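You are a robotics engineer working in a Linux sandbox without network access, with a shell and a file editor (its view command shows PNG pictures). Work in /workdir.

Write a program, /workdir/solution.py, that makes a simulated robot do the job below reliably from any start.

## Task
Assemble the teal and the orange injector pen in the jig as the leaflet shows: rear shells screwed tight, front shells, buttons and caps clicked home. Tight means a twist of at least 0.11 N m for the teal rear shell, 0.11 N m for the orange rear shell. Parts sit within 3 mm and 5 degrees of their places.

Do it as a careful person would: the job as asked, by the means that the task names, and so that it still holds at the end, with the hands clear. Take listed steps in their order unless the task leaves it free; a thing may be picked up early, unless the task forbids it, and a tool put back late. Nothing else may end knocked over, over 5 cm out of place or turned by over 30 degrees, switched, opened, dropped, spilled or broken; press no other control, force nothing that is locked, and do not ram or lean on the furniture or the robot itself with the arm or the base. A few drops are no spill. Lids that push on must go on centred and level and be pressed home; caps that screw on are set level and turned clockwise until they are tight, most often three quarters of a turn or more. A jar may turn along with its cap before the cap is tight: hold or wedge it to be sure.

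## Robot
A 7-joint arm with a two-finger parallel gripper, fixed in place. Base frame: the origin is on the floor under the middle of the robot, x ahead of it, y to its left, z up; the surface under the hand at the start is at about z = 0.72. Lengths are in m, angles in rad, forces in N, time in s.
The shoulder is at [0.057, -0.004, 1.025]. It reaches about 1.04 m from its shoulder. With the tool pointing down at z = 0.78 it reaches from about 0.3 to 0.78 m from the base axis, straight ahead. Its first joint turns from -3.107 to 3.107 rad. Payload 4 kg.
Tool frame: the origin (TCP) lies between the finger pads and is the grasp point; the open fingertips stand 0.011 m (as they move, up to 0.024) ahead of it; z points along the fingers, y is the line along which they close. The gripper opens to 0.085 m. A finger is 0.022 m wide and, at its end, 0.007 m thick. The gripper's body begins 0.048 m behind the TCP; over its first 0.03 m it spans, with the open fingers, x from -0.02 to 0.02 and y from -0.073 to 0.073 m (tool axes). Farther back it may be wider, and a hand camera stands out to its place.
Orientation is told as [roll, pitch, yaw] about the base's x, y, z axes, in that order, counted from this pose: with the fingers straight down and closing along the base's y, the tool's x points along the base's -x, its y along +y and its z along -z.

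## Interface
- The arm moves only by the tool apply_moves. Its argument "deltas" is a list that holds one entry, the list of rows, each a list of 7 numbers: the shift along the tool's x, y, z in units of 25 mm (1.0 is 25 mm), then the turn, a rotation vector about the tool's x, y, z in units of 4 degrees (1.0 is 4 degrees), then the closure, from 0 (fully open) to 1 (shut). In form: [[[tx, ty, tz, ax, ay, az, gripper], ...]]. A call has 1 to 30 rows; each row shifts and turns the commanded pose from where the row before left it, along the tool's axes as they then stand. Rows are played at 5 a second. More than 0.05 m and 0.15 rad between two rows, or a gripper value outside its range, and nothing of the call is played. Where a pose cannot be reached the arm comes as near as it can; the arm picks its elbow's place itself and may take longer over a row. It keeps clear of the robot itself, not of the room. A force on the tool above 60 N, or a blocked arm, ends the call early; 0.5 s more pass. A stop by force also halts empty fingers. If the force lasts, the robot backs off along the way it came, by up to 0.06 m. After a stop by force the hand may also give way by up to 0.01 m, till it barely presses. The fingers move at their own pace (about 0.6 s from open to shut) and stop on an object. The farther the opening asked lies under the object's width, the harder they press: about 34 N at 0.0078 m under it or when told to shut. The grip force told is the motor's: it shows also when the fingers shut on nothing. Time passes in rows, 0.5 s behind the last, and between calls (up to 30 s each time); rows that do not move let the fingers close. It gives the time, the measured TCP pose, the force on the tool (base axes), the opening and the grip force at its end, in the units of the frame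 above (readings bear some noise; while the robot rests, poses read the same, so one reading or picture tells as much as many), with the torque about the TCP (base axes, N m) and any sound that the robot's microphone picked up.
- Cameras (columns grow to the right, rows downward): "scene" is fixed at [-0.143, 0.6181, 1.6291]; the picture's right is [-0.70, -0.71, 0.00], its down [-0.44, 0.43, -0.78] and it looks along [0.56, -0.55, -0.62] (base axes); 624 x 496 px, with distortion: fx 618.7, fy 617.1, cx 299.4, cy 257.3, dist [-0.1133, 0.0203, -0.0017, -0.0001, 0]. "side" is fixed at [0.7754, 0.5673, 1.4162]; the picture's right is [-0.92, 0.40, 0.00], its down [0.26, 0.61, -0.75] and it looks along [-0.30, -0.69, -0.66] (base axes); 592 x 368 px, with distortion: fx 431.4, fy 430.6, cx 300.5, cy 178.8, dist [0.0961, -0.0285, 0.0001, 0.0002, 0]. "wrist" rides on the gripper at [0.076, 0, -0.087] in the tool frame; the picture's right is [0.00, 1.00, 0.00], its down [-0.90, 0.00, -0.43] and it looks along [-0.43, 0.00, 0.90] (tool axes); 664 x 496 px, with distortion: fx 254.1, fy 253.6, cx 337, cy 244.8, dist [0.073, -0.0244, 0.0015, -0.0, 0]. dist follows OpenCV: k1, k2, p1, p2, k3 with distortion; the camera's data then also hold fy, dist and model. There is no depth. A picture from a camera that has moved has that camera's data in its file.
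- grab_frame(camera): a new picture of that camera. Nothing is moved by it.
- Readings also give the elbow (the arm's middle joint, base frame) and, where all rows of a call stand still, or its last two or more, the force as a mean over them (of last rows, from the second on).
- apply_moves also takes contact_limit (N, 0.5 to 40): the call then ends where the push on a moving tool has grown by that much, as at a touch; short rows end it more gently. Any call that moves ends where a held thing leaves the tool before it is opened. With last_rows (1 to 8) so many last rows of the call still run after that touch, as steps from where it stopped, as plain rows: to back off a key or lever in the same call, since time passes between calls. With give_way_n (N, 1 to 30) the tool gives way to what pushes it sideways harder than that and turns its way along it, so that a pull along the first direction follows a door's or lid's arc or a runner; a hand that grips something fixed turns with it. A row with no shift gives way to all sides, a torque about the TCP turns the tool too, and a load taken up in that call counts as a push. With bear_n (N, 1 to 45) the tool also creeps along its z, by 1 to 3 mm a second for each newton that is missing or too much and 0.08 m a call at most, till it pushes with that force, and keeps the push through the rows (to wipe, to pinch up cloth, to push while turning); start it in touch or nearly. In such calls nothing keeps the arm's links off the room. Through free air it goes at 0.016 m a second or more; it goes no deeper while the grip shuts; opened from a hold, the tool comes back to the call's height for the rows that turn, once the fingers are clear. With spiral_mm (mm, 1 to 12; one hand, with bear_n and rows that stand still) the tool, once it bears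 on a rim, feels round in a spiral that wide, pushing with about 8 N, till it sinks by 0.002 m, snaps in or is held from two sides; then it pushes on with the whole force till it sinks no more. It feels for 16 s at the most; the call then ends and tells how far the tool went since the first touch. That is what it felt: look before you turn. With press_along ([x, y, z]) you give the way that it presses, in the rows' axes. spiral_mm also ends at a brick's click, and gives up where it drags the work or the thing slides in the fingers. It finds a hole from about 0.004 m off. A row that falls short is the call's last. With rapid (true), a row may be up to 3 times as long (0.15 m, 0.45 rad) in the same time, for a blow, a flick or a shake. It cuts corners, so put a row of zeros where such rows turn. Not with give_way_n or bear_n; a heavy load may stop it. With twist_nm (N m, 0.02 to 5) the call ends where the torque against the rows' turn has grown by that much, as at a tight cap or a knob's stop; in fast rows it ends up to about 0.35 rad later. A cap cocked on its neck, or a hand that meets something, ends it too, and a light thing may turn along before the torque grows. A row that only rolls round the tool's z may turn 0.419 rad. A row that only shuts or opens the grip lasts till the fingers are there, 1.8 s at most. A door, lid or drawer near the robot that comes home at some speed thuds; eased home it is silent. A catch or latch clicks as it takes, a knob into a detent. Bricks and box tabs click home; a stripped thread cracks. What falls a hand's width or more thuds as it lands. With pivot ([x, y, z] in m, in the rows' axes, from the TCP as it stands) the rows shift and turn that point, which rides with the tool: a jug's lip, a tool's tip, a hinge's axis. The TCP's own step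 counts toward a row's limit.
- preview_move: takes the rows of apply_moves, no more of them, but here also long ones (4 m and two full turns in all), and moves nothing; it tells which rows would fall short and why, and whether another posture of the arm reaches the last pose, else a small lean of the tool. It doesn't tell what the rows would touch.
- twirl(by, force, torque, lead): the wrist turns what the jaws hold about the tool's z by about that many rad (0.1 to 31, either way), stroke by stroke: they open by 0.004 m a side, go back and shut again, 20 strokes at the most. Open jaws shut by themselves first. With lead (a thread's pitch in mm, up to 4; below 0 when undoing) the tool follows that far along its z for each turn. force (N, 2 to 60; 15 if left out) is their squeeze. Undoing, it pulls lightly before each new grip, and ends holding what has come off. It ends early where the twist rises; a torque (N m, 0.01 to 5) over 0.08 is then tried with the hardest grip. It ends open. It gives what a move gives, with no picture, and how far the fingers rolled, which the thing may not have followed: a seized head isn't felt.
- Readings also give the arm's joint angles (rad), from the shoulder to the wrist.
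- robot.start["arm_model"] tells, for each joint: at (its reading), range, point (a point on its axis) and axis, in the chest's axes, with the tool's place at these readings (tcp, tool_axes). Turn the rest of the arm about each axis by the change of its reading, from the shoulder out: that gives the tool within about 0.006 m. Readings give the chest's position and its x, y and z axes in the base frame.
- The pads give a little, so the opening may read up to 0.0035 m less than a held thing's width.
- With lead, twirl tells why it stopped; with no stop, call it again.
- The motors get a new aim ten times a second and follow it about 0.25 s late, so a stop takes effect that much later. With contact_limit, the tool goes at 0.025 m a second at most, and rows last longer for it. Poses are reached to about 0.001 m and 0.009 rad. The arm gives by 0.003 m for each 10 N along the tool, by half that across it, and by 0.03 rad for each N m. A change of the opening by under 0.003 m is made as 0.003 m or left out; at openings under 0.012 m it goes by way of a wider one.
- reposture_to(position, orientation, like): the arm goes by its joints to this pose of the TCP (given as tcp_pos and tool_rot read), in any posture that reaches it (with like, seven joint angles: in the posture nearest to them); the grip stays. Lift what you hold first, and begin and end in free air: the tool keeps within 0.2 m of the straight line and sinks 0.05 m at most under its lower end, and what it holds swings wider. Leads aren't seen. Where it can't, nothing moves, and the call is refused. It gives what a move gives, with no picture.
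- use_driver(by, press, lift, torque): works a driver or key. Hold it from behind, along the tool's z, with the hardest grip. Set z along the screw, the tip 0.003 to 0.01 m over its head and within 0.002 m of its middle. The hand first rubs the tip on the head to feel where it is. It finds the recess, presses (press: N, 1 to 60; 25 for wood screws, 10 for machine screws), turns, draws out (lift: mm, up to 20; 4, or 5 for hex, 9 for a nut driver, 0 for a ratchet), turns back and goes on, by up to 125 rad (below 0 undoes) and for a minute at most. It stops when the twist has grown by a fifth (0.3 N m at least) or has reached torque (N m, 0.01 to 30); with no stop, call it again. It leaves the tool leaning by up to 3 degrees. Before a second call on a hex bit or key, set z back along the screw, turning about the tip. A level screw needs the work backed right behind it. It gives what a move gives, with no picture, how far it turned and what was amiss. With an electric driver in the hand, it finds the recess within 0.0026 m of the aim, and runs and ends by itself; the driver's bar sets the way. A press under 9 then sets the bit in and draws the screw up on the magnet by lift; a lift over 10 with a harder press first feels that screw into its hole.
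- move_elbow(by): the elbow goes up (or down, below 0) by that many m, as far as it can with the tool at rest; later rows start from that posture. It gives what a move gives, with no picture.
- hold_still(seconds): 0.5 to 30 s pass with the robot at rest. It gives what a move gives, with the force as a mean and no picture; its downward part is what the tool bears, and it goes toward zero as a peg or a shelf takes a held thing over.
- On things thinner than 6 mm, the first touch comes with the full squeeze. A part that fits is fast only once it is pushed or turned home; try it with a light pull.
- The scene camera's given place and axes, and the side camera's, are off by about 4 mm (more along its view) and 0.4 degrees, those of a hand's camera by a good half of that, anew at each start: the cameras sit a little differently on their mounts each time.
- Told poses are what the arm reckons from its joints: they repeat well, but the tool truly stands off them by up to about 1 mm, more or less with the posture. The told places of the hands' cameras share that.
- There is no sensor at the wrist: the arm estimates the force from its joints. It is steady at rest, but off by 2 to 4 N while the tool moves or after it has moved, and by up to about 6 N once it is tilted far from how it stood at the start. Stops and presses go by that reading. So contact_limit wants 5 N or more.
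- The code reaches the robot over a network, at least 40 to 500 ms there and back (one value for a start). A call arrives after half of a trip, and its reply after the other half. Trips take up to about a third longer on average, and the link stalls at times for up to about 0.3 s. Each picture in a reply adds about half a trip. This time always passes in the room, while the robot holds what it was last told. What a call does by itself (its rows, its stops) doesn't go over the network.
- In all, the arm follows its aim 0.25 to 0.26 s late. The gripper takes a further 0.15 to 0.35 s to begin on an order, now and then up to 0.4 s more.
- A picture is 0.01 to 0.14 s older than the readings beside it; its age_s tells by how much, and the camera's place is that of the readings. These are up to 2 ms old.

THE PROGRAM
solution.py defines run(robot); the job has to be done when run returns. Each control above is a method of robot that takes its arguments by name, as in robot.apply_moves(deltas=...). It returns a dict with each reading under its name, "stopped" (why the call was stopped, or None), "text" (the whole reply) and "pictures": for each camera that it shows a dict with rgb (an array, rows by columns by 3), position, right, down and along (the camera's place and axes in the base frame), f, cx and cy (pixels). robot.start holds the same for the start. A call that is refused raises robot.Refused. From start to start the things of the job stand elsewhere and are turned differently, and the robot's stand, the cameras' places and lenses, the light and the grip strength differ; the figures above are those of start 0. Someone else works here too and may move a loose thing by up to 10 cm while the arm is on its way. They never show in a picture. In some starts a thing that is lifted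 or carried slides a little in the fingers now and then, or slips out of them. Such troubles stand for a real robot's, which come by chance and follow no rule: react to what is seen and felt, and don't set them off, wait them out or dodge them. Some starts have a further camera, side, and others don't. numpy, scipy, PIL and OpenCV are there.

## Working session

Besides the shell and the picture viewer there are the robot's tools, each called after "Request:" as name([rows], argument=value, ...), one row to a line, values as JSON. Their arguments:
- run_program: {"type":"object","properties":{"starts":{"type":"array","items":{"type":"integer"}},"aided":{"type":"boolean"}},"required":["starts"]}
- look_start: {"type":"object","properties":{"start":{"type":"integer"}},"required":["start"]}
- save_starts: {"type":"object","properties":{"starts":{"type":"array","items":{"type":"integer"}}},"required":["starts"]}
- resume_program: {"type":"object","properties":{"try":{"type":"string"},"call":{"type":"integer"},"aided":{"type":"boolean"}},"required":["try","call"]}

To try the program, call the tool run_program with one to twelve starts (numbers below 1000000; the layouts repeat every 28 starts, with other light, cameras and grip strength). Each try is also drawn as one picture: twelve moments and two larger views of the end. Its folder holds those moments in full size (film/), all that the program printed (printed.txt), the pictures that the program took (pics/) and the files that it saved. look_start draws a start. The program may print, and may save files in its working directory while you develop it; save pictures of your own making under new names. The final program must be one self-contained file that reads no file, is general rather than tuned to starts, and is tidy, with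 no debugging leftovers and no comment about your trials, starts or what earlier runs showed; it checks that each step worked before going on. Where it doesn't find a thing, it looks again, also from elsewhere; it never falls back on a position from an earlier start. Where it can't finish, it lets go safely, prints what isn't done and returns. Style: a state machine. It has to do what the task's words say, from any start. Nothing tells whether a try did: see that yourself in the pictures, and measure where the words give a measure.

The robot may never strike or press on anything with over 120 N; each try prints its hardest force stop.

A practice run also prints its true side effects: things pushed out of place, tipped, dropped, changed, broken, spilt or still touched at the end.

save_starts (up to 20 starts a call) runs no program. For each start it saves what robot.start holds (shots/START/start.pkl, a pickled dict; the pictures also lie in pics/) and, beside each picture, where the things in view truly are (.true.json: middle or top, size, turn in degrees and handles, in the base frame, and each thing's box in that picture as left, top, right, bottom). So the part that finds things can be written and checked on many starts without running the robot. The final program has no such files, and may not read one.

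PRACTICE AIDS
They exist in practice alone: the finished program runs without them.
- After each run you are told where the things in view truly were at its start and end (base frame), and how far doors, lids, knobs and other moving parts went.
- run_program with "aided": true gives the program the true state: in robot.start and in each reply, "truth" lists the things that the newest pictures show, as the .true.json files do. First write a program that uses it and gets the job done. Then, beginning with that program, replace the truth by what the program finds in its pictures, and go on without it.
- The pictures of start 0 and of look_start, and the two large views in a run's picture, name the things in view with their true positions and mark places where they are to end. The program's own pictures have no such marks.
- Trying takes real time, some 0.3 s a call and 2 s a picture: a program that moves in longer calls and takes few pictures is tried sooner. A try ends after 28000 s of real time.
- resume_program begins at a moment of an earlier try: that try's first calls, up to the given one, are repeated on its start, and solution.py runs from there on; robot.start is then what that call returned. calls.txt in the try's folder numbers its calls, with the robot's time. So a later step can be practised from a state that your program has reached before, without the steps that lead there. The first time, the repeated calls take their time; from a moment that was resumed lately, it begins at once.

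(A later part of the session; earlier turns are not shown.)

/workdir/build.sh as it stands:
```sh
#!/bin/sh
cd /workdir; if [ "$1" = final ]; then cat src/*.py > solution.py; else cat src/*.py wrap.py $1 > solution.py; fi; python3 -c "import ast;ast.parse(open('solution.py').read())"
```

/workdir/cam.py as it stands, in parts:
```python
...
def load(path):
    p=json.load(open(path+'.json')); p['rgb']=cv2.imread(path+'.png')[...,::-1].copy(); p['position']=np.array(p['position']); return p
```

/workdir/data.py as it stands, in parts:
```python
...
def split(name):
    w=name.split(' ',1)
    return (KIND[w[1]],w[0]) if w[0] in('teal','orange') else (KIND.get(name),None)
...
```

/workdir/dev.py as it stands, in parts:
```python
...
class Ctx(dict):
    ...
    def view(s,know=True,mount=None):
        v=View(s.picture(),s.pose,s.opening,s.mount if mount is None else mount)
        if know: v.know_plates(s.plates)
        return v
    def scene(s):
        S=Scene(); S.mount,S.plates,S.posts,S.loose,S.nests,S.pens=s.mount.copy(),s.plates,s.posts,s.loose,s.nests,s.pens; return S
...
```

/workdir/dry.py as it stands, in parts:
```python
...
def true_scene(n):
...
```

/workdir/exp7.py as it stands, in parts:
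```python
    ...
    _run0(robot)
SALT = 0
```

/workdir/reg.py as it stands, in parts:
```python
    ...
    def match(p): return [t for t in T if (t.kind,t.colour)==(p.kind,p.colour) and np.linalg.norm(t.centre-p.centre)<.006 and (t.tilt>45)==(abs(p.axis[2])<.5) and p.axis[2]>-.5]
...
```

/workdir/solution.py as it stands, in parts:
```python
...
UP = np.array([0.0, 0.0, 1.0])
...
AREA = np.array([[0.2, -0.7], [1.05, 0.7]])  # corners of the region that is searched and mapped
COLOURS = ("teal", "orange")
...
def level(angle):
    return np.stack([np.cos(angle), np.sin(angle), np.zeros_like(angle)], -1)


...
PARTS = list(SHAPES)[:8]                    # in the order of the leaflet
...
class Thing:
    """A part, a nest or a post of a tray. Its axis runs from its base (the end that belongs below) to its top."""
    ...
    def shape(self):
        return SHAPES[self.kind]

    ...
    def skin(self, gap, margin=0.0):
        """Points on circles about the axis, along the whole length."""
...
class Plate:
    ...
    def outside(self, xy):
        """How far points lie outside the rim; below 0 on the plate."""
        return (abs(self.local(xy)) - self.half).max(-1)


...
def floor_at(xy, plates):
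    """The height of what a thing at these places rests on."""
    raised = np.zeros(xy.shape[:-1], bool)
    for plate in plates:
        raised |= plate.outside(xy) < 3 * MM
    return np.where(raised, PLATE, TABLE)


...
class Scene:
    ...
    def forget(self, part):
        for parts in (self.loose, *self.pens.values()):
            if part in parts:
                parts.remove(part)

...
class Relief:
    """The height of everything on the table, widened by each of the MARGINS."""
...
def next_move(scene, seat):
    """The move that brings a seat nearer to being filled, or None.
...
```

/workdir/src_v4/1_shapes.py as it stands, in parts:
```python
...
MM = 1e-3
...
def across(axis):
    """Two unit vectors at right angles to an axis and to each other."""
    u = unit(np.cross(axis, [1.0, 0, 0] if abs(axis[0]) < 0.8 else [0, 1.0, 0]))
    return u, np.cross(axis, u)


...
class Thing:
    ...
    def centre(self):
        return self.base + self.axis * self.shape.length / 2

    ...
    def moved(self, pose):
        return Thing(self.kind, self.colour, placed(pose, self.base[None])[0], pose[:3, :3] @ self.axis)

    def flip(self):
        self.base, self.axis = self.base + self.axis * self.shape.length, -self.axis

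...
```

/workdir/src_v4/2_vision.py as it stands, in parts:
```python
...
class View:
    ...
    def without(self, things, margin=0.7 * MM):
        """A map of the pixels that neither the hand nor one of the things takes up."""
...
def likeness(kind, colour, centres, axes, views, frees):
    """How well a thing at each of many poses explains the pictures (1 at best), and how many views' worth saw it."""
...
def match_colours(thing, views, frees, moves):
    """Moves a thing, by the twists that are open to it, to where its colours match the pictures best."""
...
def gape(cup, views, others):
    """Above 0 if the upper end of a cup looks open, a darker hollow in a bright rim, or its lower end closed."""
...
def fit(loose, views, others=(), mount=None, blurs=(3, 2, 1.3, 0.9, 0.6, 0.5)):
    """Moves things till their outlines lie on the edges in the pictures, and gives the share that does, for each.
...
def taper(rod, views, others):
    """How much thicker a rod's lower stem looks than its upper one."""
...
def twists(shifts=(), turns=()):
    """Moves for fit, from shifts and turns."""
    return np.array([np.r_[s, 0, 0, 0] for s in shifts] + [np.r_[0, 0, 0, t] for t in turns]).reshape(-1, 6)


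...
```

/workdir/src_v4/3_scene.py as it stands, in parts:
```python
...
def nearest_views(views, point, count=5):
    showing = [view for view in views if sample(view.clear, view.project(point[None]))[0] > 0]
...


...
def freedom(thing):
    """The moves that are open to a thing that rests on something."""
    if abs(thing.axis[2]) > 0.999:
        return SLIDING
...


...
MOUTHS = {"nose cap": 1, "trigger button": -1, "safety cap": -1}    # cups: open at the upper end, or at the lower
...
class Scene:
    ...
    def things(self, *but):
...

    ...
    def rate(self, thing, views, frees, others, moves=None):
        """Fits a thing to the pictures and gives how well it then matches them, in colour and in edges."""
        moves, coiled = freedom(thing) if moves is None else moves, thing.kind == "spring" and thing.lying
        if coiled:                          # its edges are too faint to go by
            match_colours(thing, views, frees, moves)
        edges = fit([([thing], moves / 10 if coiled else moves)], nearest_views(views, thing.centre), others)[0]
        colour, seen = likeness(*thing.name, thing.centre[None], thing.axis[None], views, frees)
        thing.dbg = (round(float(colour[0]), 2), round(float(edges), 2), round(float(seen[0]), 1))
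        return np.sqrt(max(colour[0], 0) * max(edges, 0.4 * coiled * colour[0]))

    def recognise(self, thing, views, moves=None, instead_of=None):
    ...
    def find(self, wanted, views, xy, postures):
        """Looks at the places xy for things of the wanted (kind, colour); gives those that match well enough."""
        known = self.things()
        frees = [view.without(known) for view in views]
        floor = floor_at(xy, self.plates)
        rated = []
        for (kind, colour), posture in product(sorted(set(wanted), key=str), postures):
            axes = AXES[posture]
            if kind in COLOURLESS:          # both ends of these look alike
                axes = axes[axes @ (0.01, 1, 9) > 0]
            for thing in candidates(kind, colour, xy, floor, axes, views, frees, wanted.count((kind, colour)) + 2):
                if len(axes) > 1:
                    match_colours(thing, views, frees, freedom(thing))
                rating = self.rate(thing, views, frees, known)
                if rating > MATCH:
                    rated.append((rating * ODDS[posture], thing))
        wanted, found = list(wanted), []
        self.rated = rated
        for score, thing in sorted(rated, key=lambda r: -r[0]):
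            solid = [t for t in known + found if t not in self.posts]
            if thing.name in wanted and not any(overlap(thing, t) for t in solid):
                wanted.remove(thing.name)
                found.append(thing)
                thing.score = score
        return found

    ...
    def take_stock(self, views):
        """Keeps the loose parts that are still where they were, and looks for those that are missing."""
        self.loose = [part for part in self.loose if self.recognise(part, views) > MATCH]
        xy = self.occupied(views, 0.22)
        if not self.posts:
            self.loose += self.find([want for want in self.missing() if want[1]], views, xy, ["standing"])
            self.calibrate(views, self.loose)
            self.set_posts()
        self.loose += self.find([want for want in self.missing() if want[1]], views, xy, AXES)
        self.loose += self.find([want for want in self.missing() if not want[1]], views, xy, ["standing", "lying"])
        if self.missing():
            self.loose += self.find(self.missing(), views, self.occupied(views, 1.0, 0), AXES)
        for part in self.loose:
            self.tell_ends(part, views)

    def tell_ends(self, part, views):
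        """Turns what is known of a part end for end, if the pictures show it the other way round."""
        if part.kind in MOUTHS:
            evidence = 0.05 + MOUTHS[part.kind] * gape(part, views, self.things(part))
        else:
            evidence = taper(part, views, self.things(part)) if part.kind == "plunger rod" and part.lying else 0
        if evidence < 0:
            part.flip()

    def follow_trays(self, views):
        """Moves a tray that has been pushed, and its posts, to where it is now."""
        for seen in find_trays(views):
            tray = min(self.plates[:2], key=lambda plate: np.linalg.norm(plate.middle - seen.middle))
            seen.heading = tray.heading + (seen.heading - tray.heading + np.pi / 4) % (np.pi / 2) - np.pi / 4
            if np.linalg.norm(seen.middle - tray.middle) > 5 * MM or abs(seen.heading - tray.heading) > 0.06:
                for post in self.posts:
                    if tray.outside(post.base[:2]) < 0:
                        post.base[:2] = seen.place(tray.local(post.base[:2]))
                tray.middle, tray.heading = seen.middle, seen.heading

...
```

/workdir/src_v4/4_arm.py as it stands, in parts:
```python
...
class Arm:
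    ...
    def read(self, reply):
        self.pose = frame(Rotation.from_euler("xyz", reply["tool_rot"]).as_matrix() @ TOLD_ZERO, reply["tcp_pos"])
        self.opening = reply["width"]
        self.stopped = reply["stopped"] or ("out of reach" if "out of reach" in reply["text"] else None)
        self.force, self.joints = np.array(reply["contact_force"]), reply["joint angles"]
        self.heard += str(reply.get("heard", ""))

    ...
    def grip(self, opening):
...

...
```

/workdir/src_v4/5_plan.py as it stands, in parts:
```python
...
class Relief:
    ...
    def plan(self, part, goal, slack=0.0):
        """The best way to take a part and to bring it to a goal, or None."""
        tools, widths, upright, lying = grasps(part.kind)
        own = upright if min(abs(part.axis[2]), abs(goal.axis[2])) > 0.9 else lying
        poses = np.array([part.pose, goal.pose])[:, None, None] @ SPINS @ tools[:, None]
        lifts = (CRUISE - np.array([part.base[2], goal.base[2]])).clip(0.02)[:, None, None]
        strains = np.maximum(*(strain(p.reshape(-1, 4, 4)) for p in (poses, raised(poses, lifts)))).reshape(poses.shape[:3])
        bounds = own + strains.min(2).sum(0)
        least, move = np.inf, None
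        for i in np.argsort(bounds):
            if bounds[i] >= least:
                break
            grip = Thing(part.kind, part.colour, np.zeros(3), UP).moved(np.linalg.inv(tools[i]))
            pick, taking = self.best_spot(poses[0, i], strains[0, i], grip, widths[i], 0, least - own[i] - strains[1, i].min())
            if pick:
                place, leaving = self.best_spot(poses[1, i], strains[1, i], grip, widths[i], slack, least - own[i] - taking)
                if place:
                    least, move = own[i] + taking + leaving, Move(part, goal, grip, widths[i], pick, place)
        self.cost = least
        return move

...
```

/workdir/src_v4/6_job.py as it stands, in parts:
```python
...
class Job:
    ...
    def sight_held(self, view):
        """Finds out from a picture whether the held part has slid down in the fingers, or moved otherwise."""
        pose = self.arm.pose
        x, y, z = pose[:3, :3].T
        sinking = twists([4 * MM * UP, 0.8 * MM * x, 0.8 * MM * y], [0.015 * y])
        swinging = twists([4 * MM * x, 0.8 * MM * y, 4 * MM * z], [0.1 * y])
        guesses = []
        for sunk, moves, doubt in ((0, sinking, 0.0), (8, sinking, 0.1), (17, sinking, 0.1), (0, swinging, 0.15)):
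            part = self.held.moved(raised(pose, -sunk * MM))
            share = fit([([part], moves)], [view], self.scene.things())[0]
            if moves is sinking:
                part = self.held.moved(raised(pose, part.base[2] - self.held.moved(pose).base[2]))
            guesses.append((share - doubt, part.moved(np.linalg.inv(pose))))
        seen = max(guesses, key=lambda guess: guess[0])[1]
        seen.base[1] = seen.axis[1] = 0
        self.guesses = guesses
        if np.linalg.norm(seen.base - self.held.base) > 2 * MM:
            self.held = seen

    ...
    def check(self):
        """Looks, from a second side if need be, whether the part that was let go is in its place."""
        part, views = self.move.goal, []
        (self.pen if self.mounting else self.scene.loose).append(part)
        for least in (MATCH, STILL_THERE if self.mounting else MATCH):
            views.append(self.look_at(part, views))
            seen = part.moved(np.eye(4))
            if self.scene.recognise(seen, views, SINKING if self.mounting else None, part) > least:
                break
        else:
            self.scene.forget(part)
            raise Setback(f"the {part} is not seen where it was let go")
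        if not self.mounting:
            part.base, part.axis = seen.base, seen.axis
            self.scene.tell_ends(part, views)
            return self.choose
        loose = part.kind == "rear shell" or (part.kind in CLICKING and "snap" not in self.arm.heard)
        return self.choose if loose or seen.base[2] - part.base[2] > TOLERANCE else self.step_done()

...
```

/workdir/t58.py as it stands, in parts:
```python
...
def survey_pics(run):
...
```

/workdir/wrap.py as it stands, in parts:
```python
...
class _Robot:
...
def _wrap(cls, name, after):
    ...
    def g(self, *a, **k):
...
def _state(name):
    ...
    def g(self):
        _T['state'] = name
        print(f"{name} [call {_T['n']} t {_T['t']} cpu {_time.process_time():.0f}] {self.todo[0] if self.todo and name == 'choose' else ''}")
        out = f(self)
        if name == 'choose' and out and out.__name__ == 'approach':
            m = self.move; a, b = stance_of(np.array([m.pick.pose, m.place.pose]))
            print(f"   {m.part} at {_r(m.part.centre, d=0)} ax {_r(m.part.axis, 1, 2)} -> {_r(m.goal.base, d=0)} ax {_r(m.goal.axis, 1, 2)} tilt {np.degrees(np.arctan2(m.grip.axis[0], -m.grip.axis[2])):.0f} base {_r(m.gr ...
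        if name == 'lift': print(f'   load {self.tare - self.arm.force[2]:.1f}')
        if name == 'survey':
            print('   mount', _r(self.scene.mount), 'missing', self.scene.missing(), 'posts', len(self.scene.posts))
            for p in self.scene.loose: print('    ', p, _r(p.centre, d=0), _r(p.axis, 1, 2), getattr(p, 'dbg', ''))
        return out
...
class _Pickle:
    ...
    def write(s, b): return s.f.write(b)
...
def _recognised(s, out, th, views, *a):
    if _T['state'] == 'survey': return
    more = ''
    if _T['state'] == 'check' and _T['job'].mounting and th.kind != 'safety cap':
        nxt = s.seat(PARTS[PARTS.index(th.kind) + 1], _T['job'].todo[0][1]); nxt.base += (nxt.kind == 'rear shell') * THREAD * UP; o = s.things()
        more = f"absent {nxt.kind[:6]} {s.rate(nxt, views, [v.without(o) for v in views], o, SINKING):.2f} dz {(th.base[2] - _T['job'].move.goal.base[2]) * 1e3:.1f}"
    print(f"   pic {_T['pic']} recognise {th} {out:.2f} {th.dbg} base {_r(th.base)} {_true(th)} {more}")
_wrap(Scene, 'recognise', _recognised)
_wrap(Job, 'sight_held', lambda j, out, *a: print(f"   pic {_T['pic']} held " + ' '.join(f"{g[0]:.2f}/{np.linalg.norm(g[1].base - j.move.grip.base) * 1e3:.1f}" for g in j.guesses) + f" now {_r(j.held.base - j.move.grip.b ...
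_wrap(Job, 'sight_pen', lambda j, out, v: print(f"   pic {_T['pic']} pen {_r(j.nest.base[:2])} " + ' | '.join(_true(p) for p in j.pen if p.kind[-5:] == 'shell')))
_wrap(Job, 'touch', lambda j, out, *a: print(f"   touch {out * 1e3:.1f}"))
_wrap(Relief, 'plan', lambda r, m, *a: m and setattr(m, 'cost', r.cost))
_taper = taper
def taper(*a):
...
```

```bash
cd /workdir && cat > scan4.py <<'EOF'
import re,sys,glob
for d in sorted(sum((glob.glob('runs/'+a+'*') for a in sys.argv[1:]),[])):
    L=open(d+'/printed.txt').read().split('\n'); out=[]; cur=None
    for i,l in enumerate(L):
        m=re.match(r'\s+plunger rod at \[(.*?)\] ax \[(.*?)\] -> \[(.*?)\] ax \[(.*?)\] tilt (-?\d+) base \[(.*?)\]',l)
        if m: cur=('L' if abs(float(m[2].split(',')[2]))<.5 else 'S')+('M' if float(m[3].split(',')[2])>790 else 'l' if abs(float(m[4].split(',')[2]))<.5 else 's')
        elif re.match(r'\s+\w.* at \[',l): cur=None
        if l.startswith('lift') and cur: w=re.search(r' w ([\d.]+) ff ([\d.]+)',L[i-1]); out.append(f'{cur} {w[1]}/{float(w[2]):.0f}'); cur=None
        m=re.match(r'\s+taper (\S+)',l)
        if m: out.append(f't{m[1]}')
    if any(o[0] in 'Lt' for o in out): print(d[5:],' '.join(out))
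EOF
python3 scan4.py 022 026 027 031 032
```

```text
022_start15 t-0.86 t0.67
022_start6 t0.40 t0.36
026_start510 t0.81 t0.59 Ll 10.3/43 Ls 17.6/34 SM 10.3/43 SM 9.9/43
026_start818 t0.25 t0.20 Ll 10.4/28 Ls 17.2/22 SM 10.4/27 SM 10.0/28
031_start3010 SM 10.0/26 SM 10.0/27 t0.31 t-0.05 t0.16 t0.05 t0.23 t0.17 t0.18 t0.16 t-0.14 t0.08 t-0.15 t0.18 t-0.09 t-0.04
031_start4200 t0.74 t0.63 Ls 17.5/26 SM 10.6/34 SM 10.6/35
031_start4201 Ss 9.9/24 SM 9.9/25 t0.16 t0.20 Ll 17.7/20 Ls 17.3/18 SM 10.3/25 SM 10.3/25
031_start4202 SM 10.1/30 t0.43 t0.38 Ll 10.9/31 Ls 17.5/24 SM 10.5/30 SM 10.5/31
031_start4206 t0.40 t0.36 Ll 10.5/42 Ls 17.2/34 SM 10.5/42 SM 10.1/42
032_start5942 t0.33 t0.33 Ll 10.4/34 t0.46 Ls 17.2/27 SM 10.4/34 SM 9.9/34
032_start6203 t-0.65 t0.59 Ll 10.2/43 t0.40 t0.33 Ls 17.3/32 SM 9.9/43 SM 9.9/43
032_start6550 Ss 10.0/45 SM 10.5/45 SM 10.0/45 t0.13 t-0.23 Ll 10.8/45 t0.78 t0.75 Ls 17.3/29 SM 10.5/45
```

View /workdir/runs/032_start6550/film.png

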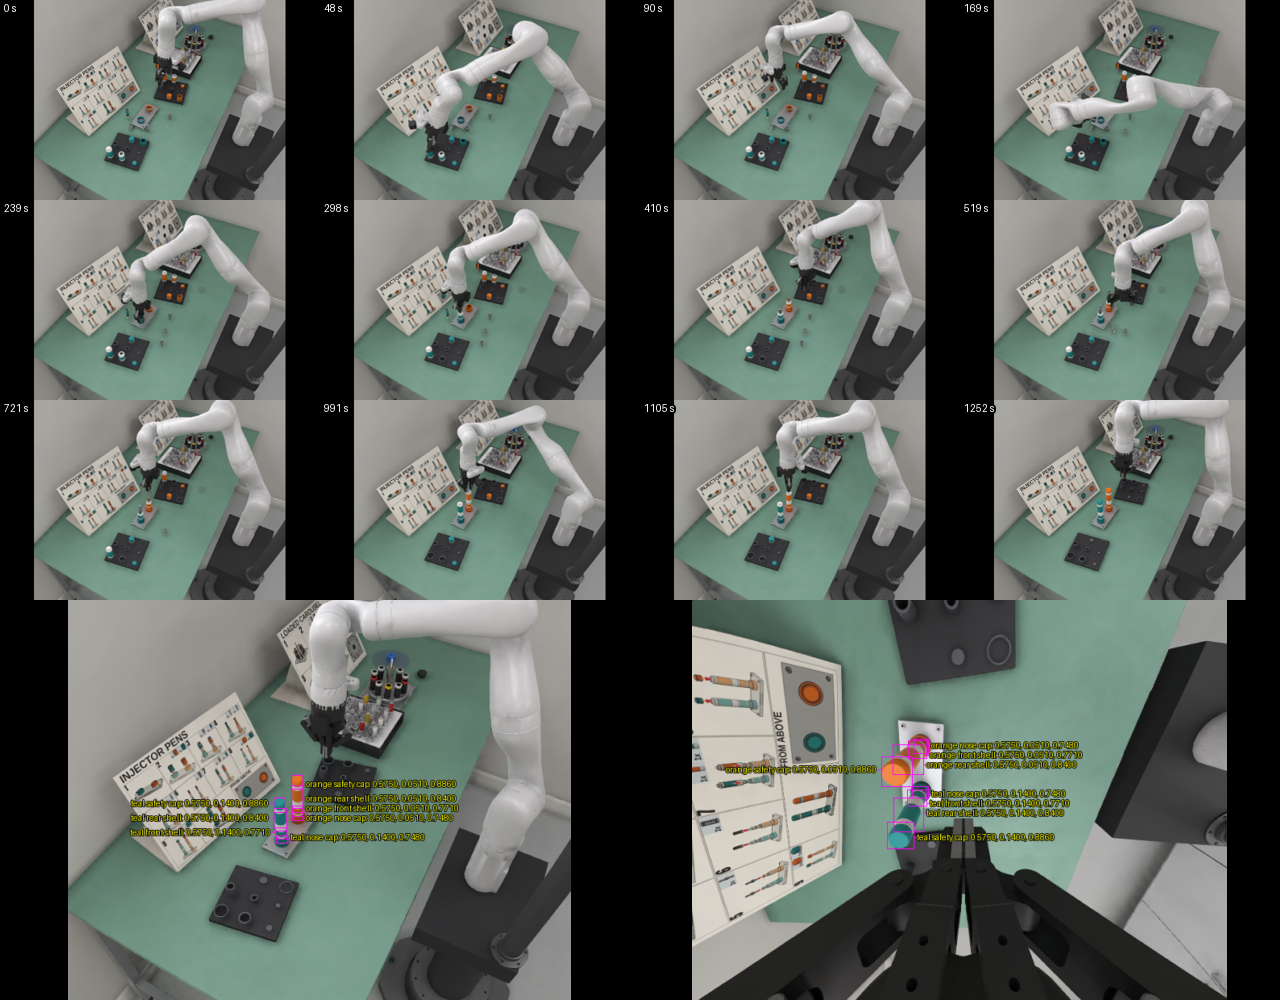

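```bash
cd /workdir && for r in 026_start510 026_start818 031_start4200 031_start4201 031_start4202 031_start4206; do echo "== $r"; grep -E "recognise plunger" runs/$r/printed.txt | grep absent | sed -E 's/.*(tilt [0-9]+).*/\1/' | tr '\n' ' '; echo; done; grep -h taper runs/0{22,26,31,32}*/printed.txt | awk '{print $2}' | tr '\n' ' '
```

```text
== 026_start510
tilt 0 tilt 0 
== 026_start818
tilt 0 tilt 0 
== 031_start4200
tilt 0 tilt 0 
== 031_start4201
tilt 0 tilt 0 
== 031_start4202
tilt 0 tilt 0 
== 031_start4206
tilt 0 tilt 0 
-0.86 0.67 0.40 0.36 0.81 0.59 0.25 0.20 0.31 -0.05 0.16 0.05 0.23 0.17 0.18 0.16 -0.14 0.08 -0.15 0.18 -0.09 -0.04 0.74 0.63 0.16 0.20 0.43 0.38 0.40 0.36 0.33 0.33 0.46 -0.65 0.59 0.40 0.33 0.13 -0.23 0.78 0.75 
```

```bash
cd /workdir && cat > t67.py <<'EOF'
# per-view taper of lying rods whose orientation is known to have been believed rightly
from t58 import *
from multiprocessing import Pool
def one(run):
    cv2.setNumThreads(1); G,C=survey_pics(run); out=[]
    for k,cs in enumerate(G):
        if not cs or cs[-1].pic+1 not in C: continue
        S=C[cs[-1].pic+1].scene()
        for p in S.loose:
            if p.kind=='plunger rod' and p.lying:
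                views=[c.view(False,S.mount) for c in cs]; o=S.things(p)
                r=[(round(np.linalg.norm(v.eye-p.centre),2),round(taper(p,[v],o)*1e3,2)) for v in views]
                out.append(f"{run} survey {k} all {taper(p,views,o)*1e3:.2f} near5 {taper(p,nearest_views(views,p.centre),o)*1e3:.2f} last2 {[x for x in r[-2:]]} "+' '.join(f'{d}:{t}' for d,t in sorted(r) if t)[:150])
    for c in C.values():
        if c.state in('approach','check') and c.move:
            p=c.move.part if c.state=='approach' else c.move.goal
            if p.kind=='plunger rod' and p.lying:
                v=c.view(); S=c.scene(); p=p.moved(np.eye(4)); o=[t for t in S.things() if not(t.kind==p.kind and np.linalg.norm(t.centre-p.centre)<.02)]
                fr=[v.without(o)]; match_colours(p,[v],fr,freedom(p)); r=S.rate(p,[v],fr,o)
                out.append(f"   {c.state} {c.pic} r {r:.2f} d {np.linalg.norm(v.eye-p.centre):.2f} taper {taper(p,[v],o)*1e3:.2f}")
    return out
if __name__=='__main__':
    with Pool(2) as P:
        for o in P.imap(one,['026_start510','026_start818','031_start4200','031_start4201','031_start4202','031_start4206','032_start5942','032_start6203','032_start6550']): print('\n'.join(o))
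EOF
OMP_NUM_THREADS=1 python3 t67.py
```

```text
026_start510 survey 0 all 0.59 near5 0.31 last2 [(np.float64(0.23), np.float64(0.36)), (np.float64(0.23), np.float64(0.14))] 0.23:0.14 0.23:0.36 0.32:0.63 0.33:0.14 0.34:-0.05 0.34:0.98 0.41:0.85 0.45:1.19 0.5:1.79
   approach 33 r 0.77 d 0.22 taper 0.33
   approach 34 r 0.64 d 0.14 taper 0.79
   check 37 r 0.65 d 0.25 taper -0.17
   approach 38 r 0.71 d 0.20 taper 0.59
   approach 39 r 0.59 d 0.13 taper -0.83
026_start818 survey 0 all 0.20 near5 0.38 last2 [(np.float64(0.24), 0.0), (np.float64(0.36), 0.0)] 0.23:0.35 0.23:0.36 0.33:0.4 0.33:0.43 0.34:-0.19 0.35:0.28 0.41:-0.02 0.45:0.27 0.5:-2.78
   approach 35 r 0.76 d 0.22 taper 0.33
   approach 36 r 0.64 d 0.14 taper 0.48
   check 39 r 0.67 d 0.25 taper -0.02
   approach 40 r 0.76 d 0.20 taper 0.47
   approach 41 r 0.64 d 0.14 taper 0.25
031_start4200 survey 3 all 0.63 near5 0.69 last2 [(np.float64(0.23), np.float64(0.5)), (np.float64(0.23), np.float64(0.57))] 0.21:0.93 0.23:0.5 0.23:0.57 0.28:1.75 0.3:0.04 0.3:0.47 0.34:0.42 0.34:0.44 0.36:0.92 0.37:1.03
   approach 161 r 0.75 d 0.19 taper -0.11
   approach 162 r 0.63 d 0.13 taper 0.10
031_start4201 survey 2 all 0.20 near5 0.28 last2 [(np.float64(0.23), np.float64(0.26)), (np.float64(0.23), np.float64(0.35))] 0.21:0.12 0.22:0.37 0.23:0.26 0.23:0.35 0.25:0.14 0.3:0.01 0.32:-0.24 0.35:0.03 0.38:0.23 0.4:-0.4 0.42:-0.22
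   approach 123 r 0.79 d 0.23 taper 0.06
   approach 124 r 0.69 d 0.16 taper 0.32
   check 127 r 0.65 d 0.25 taper 0.83
   check 128 r 0.72 d 0.25 taper 0.45
   approach 129 r 0.73 d 0.20 taper 0.58
   approach 130 r 0.61 d 0.14 taper -1.02
031_start4202 survey 4 all 0.38 near5 0.43 last2 [(np.float64(0.24), np.float64(0.31)), (np.float64(0.24), np.float64(0.36))] 0.24:0.31 0.24:0.36 0.24:0.37 0.33:0.85 0.36:0.6 0.39:0.54 0.41:0.53 0.47:-1.01 0.47:-0.27
   approach 166 r 0.71 d 0.24 taper 0.48
   approach 167 r 0.61 d 0.15 taper 0.88
   check 170 r 0.67 d 0.25 taper 0.32
   approach 171 r 0.73 d 0.21 taper 0.31
   approach 172 r 0.59 d 0.15 taper -0.24
031_start4206 survey 0 all 0.36 near5 0.32 last2 [(np.float64(0.23), np.float64(0.44)), (np.float64(0.23), np.float64(0.07))] 0.23:0.07 0.23:0.44 0.24:0.16 0.32:0.36 0.33:0.82 0.34:0.61 0.41:0.92 0.45:0.03 0.49:-0.09
   approach 33 r 0.79 d 0.22 taper 0.56
   approach 34 r 0.65 d 0.14 taper 0.82
   check 37 r 0.69 d 0.24 taper 0.12
   approach 38 r 0.76 d 0.20 taper 0.46
   approach 39 r 0.65 d 0.13 taper 0.10
032_start5942 survey 0 all 0.33 near5 0.32 last2 [(np.float64(0.23), np.float64(0.23)), (np.float64(0.24), np.float64(0.2))] 0.23:0.23 0.24:0.2 0.24:0.4 0.33:-0.06 0.33:0.73 0.35:0.65 0.41:-0.17 0.45:0.56 0.5:-1.09
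   approach 33 r 0.67 d 0.22 taper -0.28
   approach 34 r 0.60 d 0.14 taper 0.30
   check 37 r 0.62 d 0.25 taper 0.39
   approach 38 r 0.73 d 0.20 taper 0.24
   approach 39 r 0.57 d 0.14 taper 0.49
032_start6203 survey 0 all 0.59 near5 0.66 last2 [(np.float64(0.23), np.float64(0.51)), (np.float64(0.23), np.float64(0.4))] 0.23:0.4 0.23:0.51 0.3:1.73 0.31:0.5 0.31:1.42 0.32:0.54 0.36:0.34 0.37:0.93
032_start6203 survey 1 all 0.33 near5 0.36 last2 [(np.float64(0.23), np.float64(0.39)), (np.float64(0.24), np.float64(-0.0))] 0.22:0.68 0.23:0.39 0.31:0.22 0.32:0.51 0.35:0.48 0.37:-0.19 0.37:0.82 0.47:-1.2
   approach 33 r 0.75 d 0.22 taper 0.71
   approach 34 r 0.67 d 0.14 taper -0.03
   check 37 r 0.64 d 0.25 taper 0.23
   check 38 r 0.76 d 0.24 taper 0.46
   approach 64 r 0.72 d 0.19 taper 0.52
   approach 65 r 0.71 d 0.14 taper -0.65
032_start6550 survey 1 all 0.06 near5 -0.06 last2 [(np.float64(0.23), np.float64(0.3)), (np.float64(0.23), np.float64(-0.06))] 0.23:-0.06 0.23:0.3 0.26:-0.7 0.3:-0.1 0.31:0.13 0.31:0.68 0.32:-0.01 0.36:-0.14 0.43:0.13 0.55:0.94
032_start6550 survey 2 all 0.75 near5 0.70 last2 [(np.float64(0.23), np.float64(0.59)), (np.float64(0.23), np.float64(1.36))] 0.23:0.59 0.23:1.36 0.24:0.66 0.26:0.49 0.3:0.23 0.3:0.56 0.33:3.06 0.36:0.61 0.42:1.73 0.57:0.64
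   approach 109 r 0.69 d 0.22 taper -0.38
   approach 110 r 0.65 d 0.14 taper -0.08
   check 113 r 0.70 d 0.25 taper 0.43
   check 114 r 0.73 d 0.24 taper 0.26
   approach 140 r 0.75 d 0.20 taper 0.45
   approach 141 r 0.62 d 0.14 taper 0.47
```

```bash
cd /workdir && cat > t68.py <<'EOF'
# taper of held rods (line_up) and of standing rods (survey / approach / check)
from t58 import *
from multiprocessing import Pool
def one(run):
    cv2.setNumThreads(1); G,C=survey_pics(run); out=[]
    for c in C.values():
        if not c.move or c.move.part.kind!='plunger rod': continue
        if c.state=='line_up' and c.held:
            p=c.held.moved(c.pose); v=c.view(); fit([([p],twists(np.eye(3)*1.5*MM,0.03*np.array(across(p.axis))))],[v],[])
            out.append(('held',round(np.degrees(np.arctan2(c.move.grip.axis[0],-c.move.grip.axis[2]))),run,c.pic,round(taper(p,[v],[])*1e3,2)))
        if c.state in('approach','check'):
            p=c.move.part if c.state=='approach' else c.move.goal
            if p.upright and p.base[2]<.75:
                v=c.view(); S=c.scene(); p=p.moved(np.eye(4)); o=[t for t in S.things() if not(t.kind==p.kind and np.linalg.norm(t.centre-p.centre)<.02)]
                S.rate(p,[v],[v.without(o)],o); out.append((c.state,round(float(np.linalg.norm(v.eye-p.centre)),2),run,c.pic,round(taper(p,[v],o)*1e3,2)))
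    cs=G[0]; S=C[cs[-1].pic+1].scene(); views=[c.view(False,S.mount) for c in cs]
    for p in S.loose:
        if p.kind=='plunger rod' and p.upright: out.append(('survey',0,run,0,round(taper(p,views,S.things(p))*1e3,2)))
    return out
if __name__=='__main__':
    runs=[d[5:] for d in sorted(sum((glob.glob('runs/'+a) for a in sys.argv[1:]),[]))]
    with Pool(2) as P: R=sum(P.map(one,runs),[])
    for k in ('held','approach','check','survey'):
        r=[x for x in R if x[0]==k and x[4]]; t=np.array([x[4] for x in r]); print(k,len(r),'of',sum(x[0]==k for x in R),t.mean().round(2),t.std().round(2),'neg',(t<0).sum())
        if k in('held','check'): print('   ',sorted((x[1],float(x[4])) for x in r))
        if k=='survey': print('   ',np.sort(t))
EOF
OMP_NUM_THREADS=1 python3 t68.py '02[67]_*' '03[12]_*'
```

```text
held 16 of 252 0.46 0.18 neg 1
    [(-75, 0.33), (-75, 0.56), (60, -0.06), (60, 0.29), (60, 0.32), (60, 0.37), (60, 0.39), (60, 0.5), (60, 0.52), (60, 0.53), (60, 0.54), (60, 0.58), (60, 0.59), (60, 0.61), (60, 0.66), (60, 0.7)]
approach 91 of 234 0.31 0.53 neg 23
check 27 of 27 0.21 0.38 neg 7
    [(0.22, -0.24), (0.22, 0.35), (0.23, -0.57), (0.23, -0.47), (0.23, -0.41), (0.23, -0.26), (0.23, -0.24), (0.23, -0.11), (0.23, 0.08), (0.23, 0.12), (0.23, 0.13), (0.23, 0.21), (0.23, 0.3), (0.23, 0.32), (0.23, 0.33), (0.23, 0.33), (0.23, 0.37), (0.23, 0.38), (0.23, 0.38), (0.23, 0.39), (0.23, 0.39), (0.23, 0.4), (0.23, 0.41), (0.23, 0.43), (0.23, 0.77), (0.23, 0.79), (0.23, 1.02)]
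survey 91 of 91 0.32 0.28 neg 12
    [-0.58 -0.35 -0.24 -0.22 -0.18 -0.18 -0.17 -0.05 -0.04 -0.04 -0.03 -0.02
  0.01  0.04  0.04  0.06  0.08  0.08  0.1   0.11  0.12  0.13  0.15  0.18
  0.2   0.22  0.23  0.24  0.25  0.25  0.25  0.26  0.26  0.26  0.29  0.29
  0.3   0.31  0.32  0.32  0.33  0.33  0.33  0.33  0.33  0.34  0.34  0.35
  0.35  0.36  0.37  0.37  0.37  0.37  0.39  0.39  0.39  0.4   0.4   0.4
  0.4   0.41  0.43  0.43  0.45  0.46  0.47  0.48  0.48  0.5   0.5   0.5
  0.51  0.52  0.53  0.56  0.58  0.58  0.6   0.65  0.65  0.66  0.66  0.71
  0.79  0.79  0.8   0.8   0.8   0.81  1.19]
```

```bash
cd /workdir && python3 - <<'EOF'
def sub(p,a,b):
    s=open(p).read(); assert s.count(a)==1,(p,a,s.count(a)); open(p,'w').write(s.replace(a,b))
p='src/3_scene.py'
sub(p,'''        colour, seen = likeness(*thing.name, thing.centre[None], thing.axis[None], views, frees)
        thing.dbg = (round(float(colour[0]), 2), round(float(edges), 2), round(float(seen[0]), 1))
        return np.sqrt(max(colour[0], 0) * max(edges, 0.4 * coiled * colour[0]))
''','''        (colour,), _ = likeness(*thing.name, thing.centre[None], thing.axis[None], views, frees)
        return np.sqrt(max(colour, 0) * max(edges, 0.4 * coiled * colour))
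''')
sub(p,'''        self.rated = rated
        for score, thing in sorted''','''        for _, thing in sorted''')
sub(p,'''                thing.score = score
''','')
s=open(p).read()
old=s[s.index('''        for part in self.loose:
            self.tell_ends(part, views)'''):s.index('    def follow_trays')]
sub(p,old,'''        for part in self.loose:
            self.find_mouth(part, views)
            if part.kind == "plunger rod" and part.lying and taper(part, views, self.things(part)) < 0:
                part.flip()

    def find_mouth(self, part, views):
        """Turns what is known of a cup end for end, if the pictures show it the other way round."""
        if part.kind in MOUTHS and MOUTHS[part.kind] * gape(part, views, self.things(part)) < -0.05:
            part.flip()

''')
sub('src/6_job.py','self.scene.tell_ends(part, views)','self.scene.find_mouth(part, views)')
sub('src/6_job.py','''        self.guesses = guesses
''','')
sub('src/5_plan.py','''        self.cost = least
''','')
sub('src/4_arm.py','''self.force, self.joints = np.array(reply["contact_force"]), reply["joint angles"]''','''self.force = np.array(reply["contact_force"])''')
p='wrap.py'
sub(p,''' cost {getattr(m, 'cost', 0):.1f}''','')
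sub(p,''', getattr(p, 'dbg', ''))''',')')
sub(p,''' {th.dbg}''','')
sub(p,''' held " + ' '.join(f"{g[0]:.2f}/{np.linalg.norm(g[1].base - j.move.grip.base) * 1e3:.1f}" for g in j.guesses) + f" now''',' held now')
sub(p,'''_wrap(Relief, 'plan', lambda r, m, *a: m and setattr(m, 'cost', r.cost))
''','')
EOF
grep -n "dbg\|\.cost\|guesses\|rated\|\.score" t56.py t58.py t64.py dry2.py exp7.py wrap.py | cut -c1-160; cat dry2.py; cat t56.py | head -30
```

```text
t58.py:17:            r=S.rate(t,views,frees,known); print('  ',post,(t.centre*1e3).round(),t.axis.round(2),round(r,2),t.dbg)
dry2.py:12:        if m: m.cost=self.cost
dry2.py:23:                d=f'{m.part.kind[:6]} d{min(np.linalg.norm((m.part.centre-q.base)[:2]) for q in S.nests.values())*1e3:.0f} c{m.cost:.0f} t{tilt:.0f}'
dry2.py:26:                    if m.cost>7 or abs(tilt)>25 or m.place.drop: out.append(d)
from dry import *
from multiprocessing import Pool
def run_one(arg):
    n,flip=arg; cv2.setNumThreads(1); S=true_scene(n); out=[]; t0=time.process_time(); worst=(0,'')
    try: S.clutter=pickle.load(open(f'v/clut{n}.pkl','rb'))
    except Exception: pass
    for p in S.loose:
        if p.lying and flip: p.flip()
    plan=Relief.plan; last={}
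    def spy(self,*a):
        m=plan(self,*a)
        if m: m.cost=self.cost
        return m
    Relief.plan=spy
    for kind in PARTS:
        for col in COLOURS:
            seat=S.seat(kind,col)
            if kind=='rear shell': seat.base=seat.base+6*MM*UP
            for k in range(8):
                m=next_move(S,seat)
                if m is None: Relief.plan=plan; return f'{n} {flip} NO MOVE for {seat} '+'; '.join(out)
                S.forget(m.part); a,b=stance_of(np.array([m.pick.pose,m.place.pose])); tilt=np.degrees(np.arctan2(m.grip.axis[0],-m.grip.axis[2]))
                d=f'{m.part.kind[:6]} d{min(np.linalg.norm((m.part.centre-q.base)[:2]) for q in S.nests.values())*1e3:.0f} c{m.cost:.0f} t{tilt:.0f}'+(f' drop{m.place.drop*1e3:.0f}' if m.place.drop else '')
                if m.goal is seat:
                    S.pens[col].append(S.seat(kind,col))
                    if m.cost>7 or abs(tilt)>25 or m.place.drop: out.append(d)
                    break
                S.loose.append(m.goal); out.append(('PARK ' if m.goal.upright else 'LAY ')+d)
            else: Relief.plan=plan; return f'{n} {flip} LOOP '+'; '.join(out)
    Relief.plan=plan
    return f'{n} {flip} {time.process_time()-t0:.0f}s '+'; '.join(out)
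if __name__=='__main__':
    args=[(n,0) for n in range(28)]+[(n,1) for n in (6,15,16,26)] if len(sys.argv)<2 else [(int(a),f) for a in sys.argv[1:] for f in (0,1)]
    with Pool(2) as P:
        for r in P.imap(run_one,args): print(r,flush=True)
# first-survey result and pick positions against the start truth of the layout
from dev import *
import re
for d in sorted(glob.glob('runs/'+sys.argv[1]+'_*')):
    n=int(d.split('start')[1]); T=true_things(truth(n%28)); C=ctxs(d[5:]); c=next(c for c in C.values() if c.state!='survey')
    out=[]
    for p in c.loose:
        e=min(np.linalg.norm(t.centre-p.centre) for t in T if t.name==p.name)
        if e>0.002: out.append(f'{p} {e*1e3:.0f}')
    txt=open(d+'/printed.txt').read(); st=re.findall(r'^(\w+) \[call',txt,re.M)
    print(d,len(c.loose),out,'replans',sum(a=='approach' and b=='choose' for a,b in zip(st,st[1:])),'slides',[m for m in re.findall(r'held .* now \[(.*?)\]',txt) if np.linalg.norm(eval(m))>3])
```

```bash
cd /workdir && cat dry.py dry3.py; OMP_NUM_THREADS=1 python3 t56.py 032
```

```text
from dev import *
import itertools
RACK=None
def true_scene(n):
    T=true_things(truth(n)); S=Scene()
    for t in T:
        if t.tilt>45:
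            c=t.centre; t.axis=level(np.radians(t.yaw-90.)); t.base=c-t.axis*t.shape.length/2
    S.loose=T
    for col in COLOURS:
        P={t.kind:t.centre[:2] for t in T if t.colour==col}; best=None
        items=[(np.array(p)*MM,P[k]) for p,_,k in TRAY_PLACES if k]
        for (a,A),(b,B) in itertools.combinations(items,2):
            for m in (1,-1):
                f=np.array([1,m]); h=np.arctan2(*(B-A)[::-1])-np.arctan2(*((b-a)*f)[::-1]); pl=Plate(np.zeros(2),h,TRAY_HALF); pl.middle=A-pl.place(a*f)
                e=sum(min(np.linalg.norm(pl.place(x*f)-X),.005) for x,X in items)
                if best is None or e<best[0]: best=(e,pl)
        S.plates.append(best[1])
    j=np.array(pickle.load(open('/workdir/jigs.pkl','rb'))[n]); S.plates.append(Plate(j,np.pi/2,JIG_HALF))
    S.nests={c:Thing('nest',c,np.r_[j+(0,dy),PLATE],UP) for c,dy in zip(COLOURS,(.045,-.045))}
    S.set_posts(); xy=grid(CLUTTER_CELL); S.table=(xy[...,0]>.27)&(xy[...,1]<.47)
    return S
if __name__=='__main__':
    far=[]
    for n in range(28):
        S=true_scene(n); out=[]
        for p in S.loose:
            d=min(np.linalg.norm(p.centre[:2]-q.base[:2]) for q in S.nests.values())
            if d<.08: out.append(f'{p.kind[:7]} {d*1e3:.0f}' + (' on' if p.base[2]>.725 else ''))
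            far.append((round(min(pl.outside(p.centre[:2]) for pl in S.plates),3),n,p.kind,round(np.linalg.norm(p.centre[:2]),3)))
        print(n,out)
    print(sorted(far)[-6:]); print(sorted(far,key=lambda f:f[3])[-6:])
from dry import *
from multiprocessing import Pool
def one(arg):
    kind,post=arg; cv2.setNumThreads(1); S=true_scene(2); p=[q for q in S.loose if q.kind==kind][0]; S.forget(p)
    place=next(Relief(S).asides(p)).base; res=[]; t0=time.process_time()
    for ang in ((0,) if post=='inv' else (0,1.6,3.1)):
        L,R=p.shape.length,p.shape.radius
        q=Thing(kind,p.colour,place+L*UP,-UP) if post=='inv' else Thing(kind,p.colour,place+R*UP-level(np.array(ang+0.))*L/2,level(np.array(ang+0.)))
        out=[]
        for k in range(4):
            S.loose.append(q); rel=Relief(S,q); m=None
            for g in rel.asides(q):
                m=rel.plan(q,g)
                if m: break
            S.forget(q)
            if not m: out.append('NONE'); break
            out.append(f"{'up' if m.goal.upright else 'lay'} c{rel.cost:.0f} t{np.degrees(np.arctan2(m.grip.axis[0],-m.grip.axis[2])):.0f} w{m.width*1e3:.0f}"); q=m.goal
            if q.upright: break
        res.append(' > '.join(out))
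    return f'{kind} {post} {time.process_time()-t0:.0f}s: '+' | '.join(res)
if __name__=='__main__':
    with Pool(2) as P:
        for r in P.imap(one,[(k,p) for k in PARTS for p in ('lying','inv')]): print(r,flush=True)
runs/032_start5600 16 [] replans 0 slides []
runs/032_start5685 16 [] replans 0 slides []
runs/032_start5770 16 [] replans 0 slides []
runs/032_start5855 16 [] replans 0 slides ['-1.4, 0.0, 2.7', '-1.4, 0.0, 2.7']
runs/032_start5942 16 [] replans 0 slides []
runs/032_start6029 16 [] replans 0 slides []
runs/032_start6117 16 [] replans 0 slides []
runs/032_start6203 16 ['orange trigger button 2', 'orange front shell 2'] replans 0 slides []
runs/032_start6288 16 ['orange trigger button 2'] replans 0 slides []
runs/032_start6377 16 ['teal safety cap 2', 'teal rear shell 2', 'spring 2'] replans 0 slides []
runs/032_start6464 16 ['orange trigger button 2', 'teal trigger button 3', 'teal safety cap 3', 'orange safety cap 2', 'teal nose cap 2', 'teal syringe 3', 'teal rear shell 3', 'teal front shell 2', 'orange front shell 2', 'orange rear shell 3', 'spring 3', 'plunger rod 2', 'plunger rod 2'] replans 0 slides ['-1.2, 0.0, 4.4', '-1.2, 0.0, 4.4']
runs/032_start6550 16 [] replans 0 slides []
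```

```bash
cd /workdir && ls v/clut*.pkl 2>/dev/null | wc -l; cat > dry4.py <<'EOF'
# planner on synthetic scatterings of the six free parts
from dry import *
POOL=[]
for n in range(28):
    S=true_scene(n); j=S.plates[2].middle
    POOL+=[p.centre[:2]-j for p in S.loose if p.kind in('syringe','plunger rod','spring')]
def make(seed):
    rng=np.random.default_rng(seed); n=int(rng.integers(28)); S=true_scene(n); j=S.plates[2].middle
    try: S.clutter=pickle.load(open(f'v/clut{n}.pkl','rb'))
    except Exception: pass
    free=[p for p in S.loose if p.kind in('syringe','plunger rod','spring')]; S.loose=[p for p in S.loose if p not in free]
    for p in free:
        R=Relief(S)
        while True:
            xy=j+POOL[rng.integers(len(POOL))]+rng.normal(0,.025,2); z=floor_at(xy,S.plates)
            if min(abs(pl.outside(xy)) for pl in S.plates)<.012 or np.linalg.norm(xy)>.9: continue
            if rng.random()<.08:
                ax=level(np.array(rng.uniform(0,7))); q=Thing(p.kind,p.colour,np.r_[xy,z+p.shape.radius]-ax*p.shape.length/2,ax)
            else: q=Thing(p.kind,p.colour,np.r_[xy,z],UP.copy())
            i,k=np.int32((q.skin(3*MM)[:,:2]-AREA[0])/MM).T
            if R.heights[i,k,1].max()<z+MM: break
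        S.loose.append(q)
    return n,S
def run_one(seed):
    cv2.setNumThreads(1); n,S=make(seed); out=[]; t0=time.process_time()
    for kind in PARTS:
        for col in COLOURS:
            seat=S.seat(kind,col)
            if kind=='rear shell': seat.base=seat.base+6*MM*UP
            for k in range(12):
                m=next_move(S,seat)
                if m is None: return f'{seed} ({n}) NO MOVE for {seat} '+'; '.join(f'{p} {(p.centre*1e3).round()} {p.axis.round(1)}' for p in S.loose if p.name==seat.name or not p.upright)
                S.forget(m.part)
                if m.goal is seat: S.pens[col].append(S.seat(kind,col)); break
                S.loose.append(m.goal); out.append(('park ' if m.goal.upright else 'lay ')+m.part.kind[:6])
            else: return f'{seed} ({n}) LOOP '+'; '.join(out)
    return f'{seed} ({n}) ok {time.process_time()-t0:.0f}s '+'; '.join(out)
if __name__=='__main__':
    for s in range(int(sys.argv[1]),int(sys.argv[2])): print(run_one(s),flush=True)
EOF
(OMP_NUM_THREADS=1 nice nohup python3 dry4.py 0 120 > o2.txt 2>&1 &); sed -i 's/^SALT = 0/SALT = 1/' exp7.py; ./build.sh exp7.py; sleep 45; cat o2.txt
```

```text
15
0 (23) ok 26s lay spring; park spring; park rear s
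1 (13) ok 11s park spring; park spring; lay plunge; park plunge
```

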